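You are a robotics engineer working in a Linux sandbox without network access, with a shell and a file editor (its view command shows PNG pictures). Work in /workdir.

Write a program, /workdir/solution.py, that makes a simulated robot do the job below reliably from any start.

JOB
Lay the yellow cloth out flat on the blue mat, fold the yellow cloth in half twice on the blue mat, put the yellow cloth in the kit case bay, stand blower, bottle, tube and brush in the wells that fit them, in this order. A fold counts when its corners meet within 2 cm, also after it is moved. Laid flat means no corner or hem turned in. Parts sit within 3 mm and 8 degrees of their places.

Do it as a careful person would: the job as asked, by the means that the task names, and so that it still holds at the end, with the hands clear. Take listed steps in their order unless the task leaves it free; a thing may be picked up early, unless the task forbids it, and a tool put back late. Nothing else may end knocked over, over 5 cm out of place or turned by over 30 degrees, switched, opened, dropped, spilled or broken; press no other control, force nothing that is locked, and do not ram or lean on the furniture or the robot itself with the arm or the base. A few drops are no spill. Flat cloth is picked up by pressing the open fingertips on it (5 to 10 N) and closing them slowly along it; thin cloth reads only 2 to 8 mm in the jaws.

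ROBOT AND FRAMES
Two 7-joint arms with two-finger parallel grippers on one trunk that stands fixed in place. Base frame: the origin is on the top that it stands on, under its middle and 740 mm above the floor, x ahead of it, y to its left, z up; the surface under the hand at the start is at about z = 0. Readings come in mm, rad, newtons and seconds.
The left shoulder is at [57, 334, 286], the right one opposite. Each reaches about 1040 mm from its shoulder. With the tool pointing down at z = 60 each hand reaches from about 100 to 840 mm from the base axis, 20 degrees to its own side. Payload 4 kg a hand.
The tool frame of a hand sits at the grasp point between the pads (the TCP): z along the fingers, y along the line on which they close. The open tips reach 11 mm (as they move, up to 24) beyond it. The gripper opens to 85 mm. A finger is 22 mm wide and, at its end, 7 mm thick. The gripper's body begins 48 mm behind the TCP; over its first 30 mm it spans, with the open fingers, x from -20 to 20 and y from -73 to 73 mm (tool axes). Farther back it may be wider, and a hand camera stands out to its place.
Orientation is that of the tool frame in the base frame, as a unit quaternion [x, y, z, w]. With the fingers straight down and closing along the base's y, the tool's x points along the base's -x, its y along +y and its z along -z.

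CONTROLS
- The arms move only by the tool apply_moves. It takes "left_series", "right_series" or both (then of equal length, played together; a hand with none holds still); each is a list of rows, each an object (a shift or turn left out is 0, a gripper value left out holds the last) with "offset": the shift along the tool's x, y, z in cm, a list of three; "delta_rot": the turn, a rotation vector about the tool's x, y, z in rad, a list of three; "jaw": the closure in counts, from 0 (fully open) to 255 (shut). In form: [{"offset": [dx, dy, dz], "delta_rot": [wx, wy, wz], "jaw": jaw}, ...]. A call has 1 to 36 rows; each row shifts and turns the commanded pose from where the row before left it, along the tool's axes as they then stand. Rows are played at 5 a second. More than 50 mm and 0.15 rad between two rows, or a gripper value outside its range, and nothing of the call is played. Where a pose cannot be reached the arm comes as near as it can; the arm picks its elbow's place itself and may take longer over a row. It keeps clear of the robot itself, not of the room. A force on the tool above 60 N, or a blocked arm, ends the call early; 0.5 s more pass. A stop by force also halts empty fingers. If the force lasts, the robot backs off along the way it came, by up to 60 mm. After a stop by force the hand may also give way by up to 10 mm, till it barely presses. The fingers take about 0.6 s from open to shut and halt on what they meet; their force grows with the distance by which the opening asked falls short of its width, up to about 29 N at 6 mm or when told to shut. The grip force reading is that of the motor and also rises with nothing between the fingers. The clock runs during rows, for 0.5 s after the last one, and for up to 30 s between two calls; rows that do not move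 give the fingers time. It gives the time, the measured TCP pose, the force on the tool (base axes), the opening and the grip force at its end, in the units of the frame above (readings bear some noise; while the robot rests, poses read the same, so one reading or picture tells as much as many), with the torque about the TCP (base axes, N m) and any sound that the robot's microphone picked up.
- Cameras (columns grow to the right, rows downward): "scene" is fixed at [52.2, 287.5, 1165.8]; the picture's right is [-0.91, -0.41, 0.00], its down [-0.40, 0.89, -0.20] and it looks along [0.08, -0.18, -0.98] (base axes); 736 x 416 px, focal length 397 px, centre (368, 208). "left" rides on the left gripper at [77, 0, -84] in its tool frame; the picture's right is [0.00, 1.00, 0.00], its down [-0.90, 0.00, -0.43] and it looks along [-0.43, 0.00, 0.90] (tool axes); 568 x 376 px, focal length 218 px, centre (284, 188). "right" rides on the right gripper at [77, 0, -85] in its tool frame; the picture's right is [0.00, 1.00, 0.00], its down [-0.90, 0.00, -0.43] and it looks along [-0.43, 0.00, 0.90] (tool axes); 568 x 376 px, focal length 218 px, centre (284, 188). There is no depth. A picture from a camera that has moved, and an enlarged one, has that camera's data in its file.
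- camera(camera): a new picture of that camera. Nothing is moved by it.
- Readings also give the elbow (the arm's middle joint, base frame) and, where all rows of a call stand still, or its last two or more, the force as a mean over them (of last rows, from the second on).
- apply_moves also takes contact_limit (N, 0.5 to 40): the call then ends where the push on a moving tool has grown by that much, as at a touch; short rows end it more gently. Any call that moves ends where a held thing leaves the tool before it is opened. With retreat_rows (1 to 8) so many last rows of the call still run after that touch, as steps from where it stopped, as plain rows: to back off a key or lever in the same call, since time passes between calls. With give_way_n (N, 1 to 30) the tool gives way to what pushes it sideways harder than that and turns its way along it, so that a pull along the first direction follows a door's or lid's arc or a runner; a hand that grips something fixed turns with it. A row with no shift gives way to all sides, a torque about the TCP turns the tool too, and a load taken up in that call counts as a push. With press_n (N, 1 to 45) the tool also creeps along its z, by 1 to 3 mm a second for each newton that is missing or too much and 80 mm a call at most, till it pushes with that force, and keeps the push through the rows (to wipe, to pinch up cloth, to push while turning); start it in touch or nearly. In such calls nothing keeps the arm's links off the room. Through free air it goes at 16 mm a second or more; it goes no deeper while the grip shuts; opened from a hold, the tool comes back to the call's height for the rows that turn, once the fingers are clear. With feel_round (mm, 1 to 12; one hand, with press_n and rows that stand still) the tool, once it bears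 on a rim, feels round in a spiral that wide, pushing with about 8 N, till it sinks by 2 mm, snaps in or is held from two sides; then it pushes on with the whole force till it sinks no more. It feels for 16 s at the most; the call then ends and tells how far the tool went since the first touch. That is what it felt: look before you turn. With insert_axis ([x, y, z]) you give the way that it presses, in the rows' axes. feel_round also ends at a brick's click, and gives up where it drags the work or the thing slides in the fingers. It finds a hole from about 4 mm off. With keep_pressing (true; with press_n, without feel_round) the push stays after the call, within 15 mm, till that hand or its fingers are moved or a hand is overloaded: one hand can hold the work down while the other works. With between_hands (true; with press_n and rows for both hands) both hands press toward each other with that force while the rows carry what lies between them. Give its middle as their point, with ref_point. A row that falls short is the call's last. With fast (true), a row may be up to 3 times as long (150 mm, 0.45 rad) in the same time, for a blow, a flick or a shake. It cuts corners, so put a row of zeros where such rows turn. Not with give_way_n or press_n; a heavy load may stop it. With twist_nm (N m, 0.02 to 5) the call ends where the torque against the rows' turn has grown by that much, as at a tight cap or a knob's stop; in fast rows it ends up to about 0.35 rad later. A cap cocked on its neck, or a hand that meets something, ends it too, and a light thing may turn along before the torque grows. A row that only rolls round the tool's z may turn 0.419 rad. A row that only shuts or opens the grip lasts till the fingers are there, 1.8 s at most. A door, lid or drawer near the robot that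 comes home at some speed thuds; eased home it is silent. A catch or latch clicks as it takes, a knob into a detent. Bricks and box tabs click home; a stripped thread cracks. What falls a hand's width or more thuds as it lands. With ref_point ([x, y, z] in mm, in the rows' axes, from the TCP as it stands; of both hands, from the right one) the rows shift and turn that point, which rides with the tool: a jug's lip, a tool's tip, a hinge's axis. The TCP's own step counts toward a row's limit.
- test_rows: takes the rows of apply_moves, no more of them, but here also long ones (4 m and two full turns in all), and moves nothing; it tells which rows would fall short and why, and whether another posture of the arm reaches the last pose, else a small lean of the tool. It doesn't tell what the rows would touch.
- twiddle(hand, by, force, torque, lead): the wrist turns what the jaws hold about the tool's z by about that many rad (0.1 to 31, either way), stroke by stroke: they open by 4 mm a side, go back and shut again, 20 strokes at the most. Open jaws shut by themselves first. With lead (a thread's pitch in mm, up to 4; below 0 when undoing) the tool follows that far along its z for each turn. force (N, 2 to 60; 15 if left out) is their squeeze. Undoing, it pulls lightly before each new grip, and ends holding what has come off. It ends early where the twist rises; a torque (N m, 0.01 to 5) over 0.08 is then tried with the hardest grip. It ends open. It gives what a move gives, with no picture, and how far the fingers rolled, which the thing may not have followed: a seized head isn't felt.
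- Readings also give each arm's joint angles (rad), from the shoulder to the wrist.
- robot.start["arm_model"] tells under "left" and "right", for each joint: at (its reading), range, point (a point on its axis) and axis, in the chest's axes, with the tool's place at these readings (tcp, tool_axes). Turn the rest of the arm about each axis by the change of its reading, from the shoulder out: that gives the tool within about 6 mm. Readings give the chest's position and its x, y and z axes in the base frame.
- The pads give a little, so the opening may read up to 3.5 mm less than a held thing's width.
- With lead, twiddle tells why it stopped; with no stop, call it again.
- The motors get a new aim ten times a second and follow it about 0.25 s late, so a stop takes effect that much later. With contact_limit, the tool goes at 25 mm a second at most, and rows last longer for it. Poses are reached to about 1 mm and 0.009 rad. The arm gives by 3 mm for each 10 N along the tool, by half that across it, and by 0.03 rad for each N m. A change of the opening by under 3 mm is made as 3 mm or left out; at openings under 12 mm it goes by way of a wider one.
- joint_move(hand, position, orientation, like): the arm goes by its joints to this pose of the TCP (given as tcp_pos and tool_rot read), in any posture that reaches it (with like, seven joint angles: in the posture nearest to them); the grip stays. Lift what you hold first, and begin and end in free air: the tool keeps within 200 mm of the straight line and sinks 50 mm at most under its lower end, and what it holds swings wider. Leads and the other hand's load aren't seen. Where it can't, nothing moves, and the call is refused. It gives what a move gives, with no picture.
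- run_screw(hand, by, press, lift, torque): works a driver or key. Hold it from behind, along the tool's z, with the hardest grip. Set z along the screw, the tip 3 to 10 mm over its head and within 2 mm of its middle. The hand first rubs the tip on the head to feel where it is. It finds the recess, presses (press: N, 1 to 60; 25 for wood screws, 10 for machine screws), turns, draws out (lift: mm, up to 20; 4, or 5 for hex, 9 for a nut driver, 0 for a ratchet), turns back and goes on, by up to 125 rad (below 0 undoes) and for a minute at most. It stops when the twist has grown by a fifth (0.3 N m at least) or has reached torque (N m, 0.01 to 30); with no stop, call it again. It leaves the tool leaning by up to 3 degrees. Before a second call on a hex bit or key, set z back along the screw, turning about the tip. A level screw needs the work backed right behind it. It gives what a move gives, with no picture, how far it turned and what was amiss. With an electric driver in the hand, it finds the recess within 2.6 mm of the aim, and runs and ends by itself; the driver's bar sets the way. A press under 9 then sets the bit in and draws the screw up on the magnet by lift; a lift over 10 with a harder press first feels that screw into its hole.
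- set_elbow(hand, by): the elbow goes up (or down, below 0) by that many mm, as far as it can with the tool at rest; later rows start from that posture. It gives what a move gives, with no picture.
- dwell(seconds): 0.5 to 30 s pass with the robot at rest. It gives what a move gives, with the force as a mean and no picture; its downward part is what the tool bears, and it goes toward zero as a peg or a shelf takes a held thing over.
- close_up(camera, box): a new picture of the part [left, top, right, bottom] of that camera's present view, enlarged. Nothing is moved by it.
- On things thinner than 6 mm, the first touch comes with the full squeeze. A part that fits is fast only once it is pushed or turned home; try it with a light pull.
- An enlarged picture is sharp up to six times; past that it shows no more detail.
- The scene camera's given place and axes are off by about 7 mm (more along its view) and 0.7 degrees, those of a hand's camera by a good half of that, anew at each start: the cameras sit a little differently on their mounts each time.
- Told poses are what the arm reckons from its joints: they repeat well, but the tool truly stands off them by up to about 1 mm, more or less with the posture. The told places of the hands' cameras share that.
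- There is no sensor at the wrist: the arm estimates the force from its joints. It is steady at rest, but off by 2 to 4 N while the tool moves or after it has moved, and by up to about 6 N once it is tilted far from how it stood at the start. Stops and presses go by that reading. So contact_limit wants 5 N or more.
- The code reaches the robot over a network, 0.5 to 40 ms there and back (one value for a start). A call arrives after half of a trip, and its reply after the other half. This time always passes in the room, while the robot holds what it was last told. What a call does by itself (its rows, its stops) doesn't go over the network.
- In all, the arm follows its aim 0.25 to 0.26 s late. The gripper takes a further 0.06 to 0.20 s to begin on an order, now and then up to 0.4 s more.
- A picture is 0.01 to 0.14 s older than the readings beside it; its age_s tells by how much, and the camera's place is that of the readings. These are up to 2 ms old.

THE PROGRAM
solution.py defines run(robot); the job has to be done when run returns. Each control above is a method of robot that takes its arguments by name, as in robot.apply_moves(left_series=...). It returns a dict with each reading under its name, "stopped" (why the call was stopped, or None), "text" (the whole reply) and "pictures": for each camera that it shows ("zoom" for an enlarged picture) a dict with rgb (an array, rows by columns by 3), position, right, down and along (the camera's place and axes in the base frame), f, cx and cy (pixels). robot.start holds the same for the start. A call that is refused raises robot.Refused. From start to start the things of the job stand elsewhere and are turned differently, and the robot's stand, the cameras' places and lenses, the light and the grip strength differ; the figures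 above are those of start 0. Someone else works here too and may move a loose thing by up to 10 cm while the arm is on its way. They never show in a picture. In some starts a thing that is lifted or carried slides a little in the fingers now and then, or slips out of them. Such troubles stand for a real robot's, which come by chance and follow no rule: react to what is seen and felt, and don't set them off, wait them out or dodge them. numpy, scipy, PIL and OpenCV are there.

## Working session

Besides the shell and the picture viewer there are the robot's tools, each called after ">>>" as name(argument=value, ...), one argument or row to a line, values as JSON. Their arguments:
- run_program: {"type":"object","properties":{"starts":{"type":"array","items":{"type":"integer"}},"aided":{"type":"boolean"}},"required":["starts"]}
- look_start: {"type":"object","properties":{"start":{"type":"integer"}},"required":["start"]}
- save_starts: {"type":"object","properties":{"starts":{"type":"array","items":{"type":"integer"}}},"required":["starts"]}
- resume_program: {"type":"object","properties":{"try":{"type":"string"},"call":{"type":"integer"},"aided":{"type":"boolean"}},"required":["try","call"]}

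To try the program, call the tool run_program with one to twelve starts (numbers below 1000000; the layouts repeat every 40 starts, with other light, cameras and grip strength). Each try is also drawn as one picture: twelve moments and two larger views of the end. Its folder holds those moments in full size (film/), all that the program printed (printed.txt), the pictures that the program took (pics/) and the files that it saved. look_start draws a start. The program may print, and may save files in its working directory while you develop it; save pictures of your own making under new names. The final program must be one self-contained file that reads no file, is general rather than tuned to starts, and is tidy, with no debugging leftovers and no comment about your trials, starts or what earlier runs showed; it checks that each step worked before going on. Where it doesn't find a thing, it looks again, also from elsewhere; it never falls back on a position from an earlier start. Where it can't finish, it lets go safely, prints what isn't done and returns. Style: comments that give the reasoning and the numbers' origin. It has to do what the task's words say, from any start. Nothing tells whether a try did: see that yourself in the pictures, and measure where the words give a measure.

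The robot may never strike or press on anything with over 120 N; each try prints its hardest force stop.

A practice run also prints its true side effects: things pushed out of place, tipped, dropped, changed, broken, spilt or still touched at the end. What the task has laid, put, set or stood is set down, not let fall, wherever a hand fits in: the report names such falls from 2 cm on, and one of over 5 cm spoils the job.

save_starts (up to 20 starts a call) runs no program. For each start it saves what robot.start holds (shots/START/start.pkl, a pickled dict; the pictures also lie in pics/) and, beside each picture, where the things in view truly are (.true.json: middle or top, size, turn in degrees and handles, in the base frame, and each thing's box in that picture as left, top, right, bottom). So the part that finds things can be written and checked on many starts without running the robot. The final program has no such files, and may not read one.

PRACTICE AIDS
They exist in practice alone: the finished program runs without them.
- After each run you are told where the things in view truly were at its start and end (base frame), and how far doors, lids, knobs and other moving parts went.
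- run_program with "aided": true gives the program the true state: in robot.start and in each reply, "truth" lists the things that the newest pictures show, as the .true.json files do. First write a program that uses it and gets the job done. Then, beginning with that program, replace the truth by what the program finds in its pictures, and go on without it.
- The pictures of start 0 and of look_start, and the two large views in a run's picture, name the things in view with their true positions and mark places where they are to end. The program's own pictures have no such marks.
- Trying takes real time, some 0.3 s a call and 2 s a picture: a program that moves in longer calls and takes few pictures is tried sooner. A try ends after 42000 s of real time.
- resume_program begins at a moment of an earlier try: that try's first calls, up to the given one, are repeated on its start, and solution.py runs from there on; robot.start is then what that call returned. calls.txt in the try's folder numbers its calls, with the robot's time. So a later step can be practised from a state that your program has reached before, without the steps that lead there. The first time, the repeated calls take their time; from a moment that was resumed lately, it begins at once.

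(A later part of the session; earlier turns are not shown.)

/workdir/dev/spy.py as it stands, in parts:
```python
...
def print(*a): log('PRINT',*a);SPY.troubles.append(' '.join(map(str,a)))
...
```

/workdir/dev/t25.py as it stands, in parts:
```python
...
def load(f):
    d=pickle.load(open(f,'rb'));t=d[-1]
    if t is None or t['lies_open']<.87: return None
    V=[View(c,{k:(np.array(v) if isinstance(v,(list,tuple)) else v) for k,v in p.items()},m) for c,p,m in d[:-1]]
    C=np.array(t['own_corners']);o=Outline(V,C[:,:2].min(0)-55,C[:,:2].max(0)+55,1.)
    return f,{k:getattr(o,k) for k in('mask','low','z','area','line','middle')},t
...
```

```bash
cd /workdir; for s in 14 18 19 20 21; do echo "== $s"; grep -E "STAGE [1-4]|dragged|pushed|shut|landed|laid|ready|half" runs/056_start$s/log.txt | tr -d "'" | sed 's/ top / t/; s/ open / o/' | cut -c1-150 | tail -13; done
```

```text
== 14
#206 294s half [[497,-31,1],[192,-3,14],[207,181,105],[505,192,118]] t129 o0.7  [503,192,117] [1.9, 1.9]
#228 312s STAGE 2 [[499,-25,1],[187,-35,8],[187,-34,8],[490,-5,2]] t14 o0.5 MISS1 22
#234 335s dragged [[557,-24,-22],[253,-26,8],[255,-25,8],[554,-19,4]] t12 o0.49 MISS1 27 [478,118,68] [36.9, 36.9]
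#244 342s ready [[556,-24,-22],[253,-26,8],[255,-25,8],[554,-19,4]] t12 o0.49 MISS1 27 [526,121,75] [85.1, 85.1]
#246 348s shut [[545,-24,9],[265,-25,8],[266,-24,8],[557,-18,36]] t37 o0.47 MISS1 30 [542,120,5] [3.0, 2.7]
#251 358s half [[282,-76,124],[487,-78,3],[486,-82,1],[281,-69,153]] t154 o0.34 MISS1 30 [281,65,120] [3.0, 2.7]
#261 364s landed [[471,-80,16],[488,-79,3],[487,-82,1],[485,-73,42]] t43 o0.24 MISS1 30 MISS2 42 [470,62,12] [2.7, 2.7]
#275 384s STAGE 3 [[478,-82,2],[488,-79,2],[487,-83,1],[501,-78,10]] t19 o0.26 MISS1 17 MISS2 25
#280 394s pushed [[544,-80,0],[554,-77,-5],[551,-80,-7],[567,-75,-1]] t16 o0.26 MISS1 18 MISS2 24 [390,-1,67] [85.1, 85.1]
#288 401s ready [[544,-80,0],[554,-77,-5],[551,-80,-7],[567,-75,-1]] t16 o0.26 MISS1 18 MISS2 24 [526,59,75] [85.1, 85.1]
#290 406s shut [[542,-79,10],[551,-77,14],[549,-81,12],[559,-73,37]] t39 o0.24 MISS1 28 MISS2 32 [542,67,5] [3.0, 9.5]
#293 418s laid [[423,282,19],[425,284,26],[425,281,22],[429,284,49]] t50 o0.22 MISS1 27 MISS2 31 [422,426,13] [3.0, 4.2]
#306 433s STAGE 4 [[444,284,13],[450,287,12],[459,292,6],[468,290,19]] t23 o0.25 MISS1 16 MISS2 25
== 18
#332 533s half [[166,-29,7],[166,186,105],[467,188,106],[474,-16,5]] t124 o0.72  [163,193,116] [1.9, 1.6]
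#355 558s STAGE 2 [[164,-31,5],[176,-24,2],[478,-15,4],[476,-31,1]] t14 o0.5 MISS1 16
#361 586s dragged [[207,-38,5],[218,-31,2],[505,-16,2],[503,-27,1]] t16 o0.48 MISS1 13 [428,113,70] [37.5, 37.2]
#369 589s ready [[207,-38,5],[218,-31,2],[505,-16,2],[503,-27,1]] t16 o0.48 MISS1 13 [476,114,74] [85.2, 84.9]
#371 595s shut [[209,-38,6],[220,-31,2],[505,-15,33],[503,-26,25]] t33 o0.48 MISS1 14 [493,117,6] [2.5, 2.8]
#376 605s half [[448,-83,5],[438,-85,11],[231,-66,150],[232,-77,143]] t150 o0.36 MISS1 13 [232,65,121] [2.5, 2.5]
#386 611s landed [[460,-79,1],[452,-85,1],[447,-72,39],[444,-83,31]] t39 o0.25 MISS1 14 MISS2 41 [430,56,12] [2.5, 2.5]
#399 626s STAGE 3 [[462,-79,1],[452,-85,1],[465,-75,13],[461,-84,8]] t17 o0.26 MISS1 12 MISS2 20
#404 636s pushed [[506,-91,-1],[496,-96,0],[511,-87,10],[505,-96,6]] t15 o0.25 MISS1 12 MISS2 20 [341,-15,67] [82.8, 85.2]
#412 643s ready [[506,-91,-1],[496,-96,0],[511,-87,10],[505,-96,6]] t15 o0.25 MISS1 12 MISS2 20 [477,58,75] [82.8, 85.2]
#414 649s shut [[503,-90,30],[499,-94,21],[507,-87,42],[503,-93,32]] t43 o0.23 MISS1 12 MISS2 24 [492,50,6] [2.8, 3.1]
#417 661s laid [[377,285,37],[375,281,27],[379,287,50],[377,282,38]] t51 o0.21 MISS1 13 MISS2 24 [372,426,12] [2.8, 3.1]
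#432 684s STAGE 4 [[409,287,5],[399,281,5],[412,289,13],[408,284,6]] t19 o0.25 MISS1 12 MISS2 17
== 19
#461 767s half [[211,-26,3],[207,191,115],[484,185,97],[500,-6,13]] t127 o0.7  [501,191,116] [1.7, 2.1]
#483 786s STAGE 2 [[212,-33,1],[212,-12,4],[505,2,2],[501,-11,9]] t17 o0.49 MISS1 21
#489 804s dragged [[271,-54,1],[271,-35,4],[556,-2,-11],[553,-11,-2]] t15 o0.48 MISS1 19 [477,113,69] [37.2, 36.8]
#497 806s ready [[271,-54,1],[271,-35,4],[556,-2,-11],[553,-11,-2]] t15 o0.48 MISS1 19 [525,116,76] [85.3, 85.3]
#499 812s shut [[279,-50,1],[281,-31,5],[564,-2,40],[547,-19,19]] t40 o0.47 MISS1 32 [539,118,5] [2.1, 2.7]
#504 822s half [[482,-82,5],[469,-85,11],[287,-51,162],[281,-69,136]] t162 o0.33 MISS1 32 [280,65,119] [2.1, 2.7]
#514 828s landed [[494,-78,2],[479,-86,8],[489,-60,44],[470,-77,25]] t44 o0.24 MISS1 32 MISS2 46 [458,57,12] [2.1, 2.7]
#527 843s STAGE 3 [[494,-79,3],[480,-85,10],[499,-65,7],[483,-76,16]] t23 o0.25 MISS1 21 MISS2 28
#532 853s pushed [[550,-86,2],[536,-91,10],[556,-72,6],[540,-82,16]] t23 o0.26 MISS1 21 MISS2 28 [393,-15,66] [85.3, 85.3]
#540 860s ready [[550,-86,2],[536,-91,10],[556,-72,6],[540,-82,16]] t23 o0.26 MISS1 21 MISS2 28 [524,60,75] [85.3, 85.3]
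#542 866s shut [[552,-84,25],[547,-94,14],[547,-69,20],[549,-81,21]] t37 o0.23 MISS1 16 MISS2 26 [540,51,7] [4.0, 4.4]
#545 877s laid [[427,285,36],[425,276,23],[424,300,31],[425,288,31]] t47 o0.21 MISS1 16 MISS2 25 [420,420,14] [3.1, 4.0]
#558 892s STAGE 4 [[461,286,9],[451,277,11],[455,298,6],[448,288,18]] t30 o0.25 MISS1 17 MISS2 22
== 20
#151 210s half [[208,-29,2],[231,179,102],[495,180,102],[514,-13,10]] t127 o0.71  [503,192,117] [1.7, 1.7]
#173 229s STAGE 2 [[206,-34,1],[224,-23,2],[511,7,4],[517,-15,9]] t18 o0.49 MISS1 23
#179 254s dragged [[253,-26,1],[270,-15,2],[549,-2,6],[553,-17,7]] t15 o0.48 MISS1 20 [478,112,69] [37.0, 37.0]
#187 257s ready [[253,-26,1],[270,-15,2],[549,-2,6],[553,-17,7]] t15 o0.48 MISS1 20 [527,117,76] [84.8, 85.1]
#189 263s shut [[258,-19,1],[276,-8,2],[551,-21,25],[551,-16,25]] t34 o0.47 MISS1 21 [541,115,6] [2.3, 2.0]
#194 273s half [[506,-53,5],[499,-52,1],[282,-73,142],[282,-68,143]] t151 o0.35 MISS1 8 [280,60,120] [2.3, 2.0]
#204 280s landed [[504,-58,1],[496,-57,1],[493,-51,31],[493,-46,32]] t40 o0.24 MISS1 8 MISS2 35 [487,83,13] [2.3, 2.0]
#217 294s STAGE 3 [[502,-58,1],[495,-58,1],[505,-53,14],[509,-50,7]] t16 o0.26 MISS1 9 MISS2 17
#222 304s pushed [[558,-41,-5],[551,-41,-3],[563,-36,9],[564,-32,1]] t16 o0.26 MISS1 9 MISS2 18 [390,34,66] [82.8, 85.1]
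#230 311s ready [[558,-41,-5],[551,-41,-3],[563,-36,9],[564,-32,1]] t16 o0.26 MISS1 9 MISS2 18 [526,84,75] [82.8, 85.1]
#232 317s shut [[554,-39,31],[550,-41,21],[558,-36,45],[559,-29,43]] t45 o0.22 MISS1 11 MISS2 27 [541,103,5] [3.6, 4.0]
#235 329s laid [[427,284,40],[426,284,30],[428,286,55],[430,293,54]] t55 o0.2 MISS1 10 MISS2 26 [421,427,12] [3.6, 3.3]
#248 343s STAGE 4 [[463,285,5],[462,287,5],[472,293,16],[474,296,10]] t18 o0.25 MISS1 7 MISS2 16
== 21
#296 460s half [[508,-123,1],[197,-117,5],[208,92,122],[501,78,111]] t128 o0.69  [502,92,116] [1.7, 2.0]
#318 479s STAGE 2 [[510,-119,1],[196,-140,3],[199,-132,4],[500,-107,4]] t14 o0.5 MISS1 16
#324 512s dragged [[551,-124,4],[256,-139,2],[263,-137,3],[546,-115,4]] t15 o0.48 MISS1 10 [477,17,70] [37.0, 36.3]
#334 520s ready [[551,-124,4],[256,-139,2],[263,-137,3],[546,-115,4]] t15 o0.48 MISS1 10 [525,24,73] [84.8, 85.1]
#336 526s shut [[551,-120,25],[262,-126,2],[269,-125,4],[548,-112,20]] t35 o0.47 MISS1 10 [541,19,5] [2.3, 2.3]
#341 536s half [[281,-74,143],[496,-70,1],[490,-73,1],[280,-66,137]] t152 o0.35 MISS1 10 [280,64,119] [2.3, 2.3]
#351 543s landed [[489,-69,31],[497,-70,1],[491,-73,1],[485,-61,26]] t41 o0.25 MISS1 10 MISS2 31 [475,68,12] [2.3, 2.3]
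#364 558s STAGE 3 [[503,-72,3],[497,-70,1],[490,-73,1],[494,-65,6]] t19 o0.26 MISS1 10 MISS2 13
#370 571s pushed [[555,-74,2],[549,-72,0],[543,-75,1],[546,-66,6]] t18 o0.26 MISS1 11 MISS2 13 [386,6,68] [85.1, 85.1]
#378 578s ready [[555,-74,2],[549,-72,0],[543,-75,1],[546,-66,6]] t18 o0.26 MISS1 11 MISS2 13 [525,70,74] [85.1, 85.1]
#380 584s shut [[555,-71,32],[550,-72,21],[545,-75,13],[551,-64,26]] t43 o0.23 MISS1 10 MISS2 22 [541,70,9] [2.3, 3.3]
#383 596s laid [[428,188,41],[425,187,30],[422,184,20],[425,194,34]] t50 o0.22 MISS1 11 MISS2 22 [418,326,14] [2.3, 2.6]
#396 611s STAGE 4 [[461,187,9],[459,191,7],[455,187,5],[450,193,15]] t22 o0.25 MISS1 13 MISS2 14
```

```bash
cd /workdir; for s in $(seq 13 24); do echo -n "$s: "; grep -E "STAGE 1" runs/056_start$s/log.txt | head -1 | cut -d' ' -f1-2; done; for s in $(seq 0 11); do echo -n "047 $s: "; grep -E "STAGE 1" runs/047_start$s/log.txt | head -1 | cut -d' ' -f1-2; echo; done | grep s; cat dev/fake.py; python3 - <<'E'
import pickle
t=pickle.load(open('runs/056_start20/o03.pkl','rb'))[-1];print(t)
E
```

```text
13: #257 396s
14: #194 276s
15: #221 329s
16: #238 374s
17: #163 206s
18: #320 514s
19: #449 750s
20: #139 193s
21: #223 323s
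22: 23: #174 234s
24: #438 726s
047 0: #178 246s
047 2: #193 282s
047 3: #166 236s
047 4: #260 367s
047 5: #214 332s
from off import *
G=code('core','vision','survey','outline','hang','cloth','parts');G['log']=lambda *a:None;G['DEBUG']=False;G['R0']=lambda *a:''
globals().update({k:v for k,v in G.items() if not k.startswith('__')})
import types,time
def site(cx,cy):
    s=Site.__new__(Site);s.case=Case(np.array([cx,cy],float),0);s.far=cx+186;s.right=cy-732;s.things={};s.stood=[]
    s.arms=types.SimpleNamespace(aim={h:Pose([400,200*SIDE[h],380],90*SIDE[h]) for h in HANDS});return s
def show(w): return None if w is None else (round(w.cost),w.ends['left'],[(round(p.yaw),round(float(p.lean@heading(p.yaw)))) for q in(w.poses[0],w.poses[-1]) for p in q.values()])
def rect(x0,x1,y0,y1):
    P=np.array([[x1,y0],[x1,y1],[x0,y1],[x0,y0]],float)
    return {b:Edge(P[i],P[(i+1)%4]) for i,b in enumerate((0,90,180,270))}
if __name__=='__main__':
  for cx,cy in((345,360),(295,360),(345,260),(295,260)):
    c=Cloth(site(cx,cy));m=c.middle;print('==',cx,cy,m)
    R=rect(m[0]-155,m[0]+155,m[1]-155,m[1]+155)
    for b,out in((0,0),(180,180),(90,0),(90,180),(270,0),(270,180)):
        t=time.time();end=m+155*heading(out);run=min(end[0]-29-NEAR,370) if out==0 else 335
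        print('spread',b,out,show(c.trailing_way(R[b],281,end,out,run)),round(time.time()-t,1))
    def fold(R,o,layers):
        start,end=pinch_points(R[o],29),pinch_points(R[(o+180)%360],29,4+3*layers)[::-1]
        t=time.time();print('fold',o,show(c.pair_way([start+s*(end-start)+90*np.sin(np.pi*s)*UP for s in np.linspace(0,1,11)])),round(time.time()-t,1))
    fold(R,180,1)
    R=rect(m[0],m[0]+155,m[1]-155,m[1]+155);fold(R,90,2);fold(R,270,2)
    for y in(m[1]-150,m[1]):
        R=rect(m[0],m[0]+150,y,y+155);print('stow',show(c.trailing_way(R[0],133,c.site.case.place(BAY_MIDDLE+[75,0]),0,135)))
{'name': 'yellow cloth', 'centre': [351.0, 50.0, 2.0], 'corners': [[499.0, -111.0, 2.0], [499.0, 197.0, 1.0], [195.0, 206.0, 1.0], [199.0, -102.0, 2.0]], 'top_z': 10.0, 'own_corners': [[195.0, 206.0, 1.0], [199.0, -102.0, 2.0], [499.0, -111.0, 2.0], [499.0, 197.0, 1.0]], 'lies_open': 0.95}grep: runs/047_start11/log.txt: No such file or directory
```

```bash
cd /workdir; for s in $(seq 13 24); do d=runs/056_start$s; echo "$s $(tail -1 $d/log.txt | cut -d' ' -f1-2) $(stat -c %y $d/o00.png | cut -c12-19) $(stat -c %y $d/log.txt | cut -c12-19) $(head -c 100 $d/printed.txt | head -1)"; done; sed -n 1,140p dev/parts.py
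```

```text
13 #614 971s 12:32:54 15:17:04 stop 971s stages 0000100000120 troubles 1
14 #405 591s 12:33:52 13:56:06 ok 591s stages 0001234 troubles 0
15 #465 704s 12:32:31 14:05:49 ok 704s stages 00012234 troubles 1
16 #543 926s 12:32:40 15:21:18 stop 926s stages 000012000000 troubles 1
17 #568 911s 12:33:34 15:07:06 stop 911s stages 001000012000 troubles 1
18 #540 852s 12:32:23 14:30:11 ok 852s stages 00000001234 troubles 0
19 #757 1193s 12:33:43 15:22:55 ok 1193s stages 000000001234 troubles 4
20 #362 536s 12:33:23 13:51:15 ok 536s stages 001234 troubles 0
21 #495 777s 12:33:30 14:20:20 ok 777s stages 00011234 troubles 1
22 #613 982s 12:32:37 15:07:56 stop 982s stages 00000000000000000000 troubles 2
23 #608 978s 12:33:24 15:13:26 stop 978s stages 000120000010000 troubles 2
24 #577 930s 12:33:28 15:00:30 stop 930s stages 0000000000001200 troubles 1
# ---------------------------------------------------------------- handling the four things

# The TCP's height on a thing. The pads lie on its widest part, and at 30 degrees of tilt
# the fingertips end just above the case when it stands in its well.
GRIP_HEIGHT = {"blower": 54.0, "bottle": 52.0, "tube": 52.0, "brush": 55.0}
GRIP_WIDTH = {"blower": 49.0, "bottle": 30.0, "tube": 22.0, "brush": 16.0}
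PLAY = 20.0       # by which the jaws open wider than a thing
SQUEEZE = 7.0     # by which they are told to shut narrower: this gives their full force
LOW = 5.0         # a carried thing's foot over the mat
LEVELS = (LOW, CASE_TOP + 11, 92.0, 128.0)  # the others clear the case, the three low things and the blower
HOVER = 75.0      # above a grip, for a last look
PARKED = 140.0    # the band along the mat's right edge that the cloth never sweeps
WELL_YAW = -60.0  # the right hand then leans past the things that already stand in the row


@dataclass(frozen=True)
class Hold:
    """How a thing sits between the pads. They centre it and leave it three freedoms: the hand's
    tilt at which it is upright, the TCP's height on it, and how far its axis misses the TCP."""
    hand: str
    name: str
    tilt: float
    height: float
    miss: float

    def thing(self, pose):
        across, axis = (pose.axes @ np.insert(heading(angle), 1, 0) for angle in (self.tilt, self.tilt - 90))
        return Thing(self.name, pose.pos - self.height * axis + self.miss * across, axis)

    def standing_at(self, foot, yaw):
        pose = tilted(np.zeros(3), yaw, self.tilt)
        return pose.moved(foot - self.thing(pose).foot)


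def grip_on(thing, hand, yaw, tilt):
    """The pose that takes a thing, standing or lying, with this yaw and tilt, and the hold that it gives."""
    pose = unwound(hand, tilted(thing.point(GRIP_HEIGHT[thing.name] if thing.upright else 42), yaw, tilt))
    tips = (pose.pos[2] - tip_reach(GRIP_WIDTH[thing.name]) * np.cos(np.radians(tilt))
            - HALF_FINGER * abs(np.sin(np.radians(tilt))))
    pose = pose.raised(max(thing.rims[..., 2].min() + 1.5 - tips, 0))
    axis, foot = thing.axis @ pose.axes, (thing.foot - pose.pos) @ pose.axes
    upright = bearing(axis[[0, 2]]) + 90
    return pose, Hold(hand, thing.name, upright, -foot @ axis, foot[[0, 2]] @ heading(upright))


class Parts:
    """Moves the blower, the bottle, the tube and the brush."""

    def __init__(self, site):
        self.site, self.arms = site, site.arms
        self.cloth = None  # balls over the cloth while it lies on the mat
        self.hold, self.width, self.likeness = None, None, None  # with the opening and the agreement as gripped

    def locate(self):
        """Finds the things that aren't in their wells, from further places if need be."""
        site, views = self.site, []
        low, high = np.array([10.0, site.right]), np.array([site.far, site.case.outline()[:, 1].max() + 20])
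        for y, reaches in ((230, (440, 380)), (270, (380, 470)), (450, (380, 380)), (600, (380, 440))):
            site.travel(site.lookout(site.right + y, reaches))
            views += [site.eyes.look(hand) for hand in HANDS]
            found = {}
            for name in (name for name in WELLS if name not in site.stood):
                thing, score = find_thing(views, name, low, high, site.case.ground)
                if thing is not None:
                    spot = thing.point(40)[:2]
                    close = [site.eyes.look(view.camera, thing.box(35)) for view in views[-2:] if view.shows(thing.point(40))]
                    thing, score = find_thing(close, name, spot - 60, spot + 60, site.case.ground)
                found[name] = (thing, score)
            log('locate', {n: (t and R0(t.foot), t and bool(t.upright), round(s, 2), t and miss(t)) for n, (t, s) in found.items()})
            site.things.update({name: thing for name, (thing, score) in found.items() if score > 0.45})
            missing = [name for name, (_, score) in found.items() if score <= 0.45]
            if not missing:
                return
        raise Trouble(f"the {missing[0]} wasn't found")

    def gap(self, hand, pose, opening, name):
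        """The room round the hand; its fingertips may come close to the mat."""
        middles, radii = hand_balls(pose, opening)
        return min(self.site.clearance((middles, radii), but=name), np.min((middles[:, 2] - radii)[radii > 6]) + 5)

    def grips(self, name, hands, toward, tilts):
        """The grips that keep clear of everything else, those first that have most room and turn least."""
        thing, grips = self.site.things[name], []
        if thing.upright:  # under 30 degrees the blower's nozzle would meet the gripper's body
            angles = itertools.product(range(0, 360, 15), [tilt for tilt in tilts if tilt >= 30 or name != "blower"])
        else:  # a quarter turn about the closing line is to stand it up
            angles = [(bearing(thing.axis) + 180 * (tilt < 0), tilt) for tilt in (45, 52, -22, -32, -45)]
        for (yaw, tilt), hand in itertools.product(angles, hands):
            pose, hold = grip_on(thing, hand, yaw, tilt)
            way = [pose.raised(z) for z in (0, 25, 50, HOVER)]
            if in_reach(hand, way[0]) and in_reach(hand, way[-1]):
                room = min(self.gap(hand, step, GRIP_WIDTH[name] + PLAY, name) for step in way)
                if room > 3:
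                    cost = abs(pose.yaw - toward) / 25 + abs(tilt) / 5 + 8 * (hand == "left") - min(room, 22)
                    grips.append((cost, pose, hold))
        return [grip[1:] for grip in sorted(grips, key=lambda grip: grip[0])]

    def room(self, thing):
        """The room round a thing in this place."""
        room = self.site.clearance(thing.balls, but=thing.name)
        return room if self.cloth is None else min(room, gap_between(thing.balls, self.cloth) + 9)

    def carrying_way(self, hold, start, foot, yaw):
        """Poses that take the held thing from the pose start to stand with its foot at this point. It is
        carried as low as it can be, by a detour if need be, so that a slip does least harm."""
        end, first_tilt = hold.standing_at(foot, yaw), start.lean @ heading(start.yaw)
        least_room = min(9, self.room(hold.thing(start)) - 2)

        def carried(station, level):
            pose = tilted(at_height(station, 0), *station[2:])
            return pose.raised(level - hold.thing(pose).rims[..., 2].min())

        def free(pose):
            thing = hold.thing(pose)
            return (in_reach(hold.hand, pose) and self.room(thing) > least_room
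                    and thing.rims[..., 2].min() > self.site.case.ground(thing.foot)
                    and self.gap(hold.hand, pose, GRIP_WIDTH[hold.name], hold.name) > 3)

        def levels_along(stations, below):
            levels = []
            for station in stations:
                levels.append(next((level for level in LEVELS if level < below and free(carried(station, level))), None))
                if levels[-1] is None:
                    return None
            return ndimage.maximum_filter1d(levels, 3)

        first, last, best, height = start.pos[:2], end.pos[:2], None, np.inf
        vias = [first + share * (last - first) + aside * left_of(unit(last - first))
                for aside in (0, 50, -50, 100, -100, 160, -160) for share in (0.5, 0.2, 0.8)]
        vias = [via for via in vias if 40 < via[0] < self.site.far - 20 and via[1] > self.site.right + 20]
        # A lying thing is turned upright where it lies or, for want of room there, where it arrives.
        tilts = [hold.tilt] if hold.thing(start).upright else [hold.tilt, first_tilt]
        for via, tilt in itertools.product(vias, tilts) if free(end) else ():
            turns = np.array([(*first, start.yaw, first_tilt), (*first, start.yaw, tilt), (*via, (start.yaw + yaw) / 2, tilt),
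                              (*last, yaw, tilt), (*last, yaw, hold.tilt)])
            stations = [station for old, new in zip(turns, turns[1:])  # 22 mm or 10 degrees apart
                        for station in np.linspace(old, new, int(np.ceil(np.max(np.abs(new - old) / (22, 22, 10, 10)))), endpoint=False)]
            levels = levels_along([*stations, turns[-1]], height)
            if levels is not None:
                best, height = [*map(carried, [*stations, turns[-1]], levels), end], levels.max()
```

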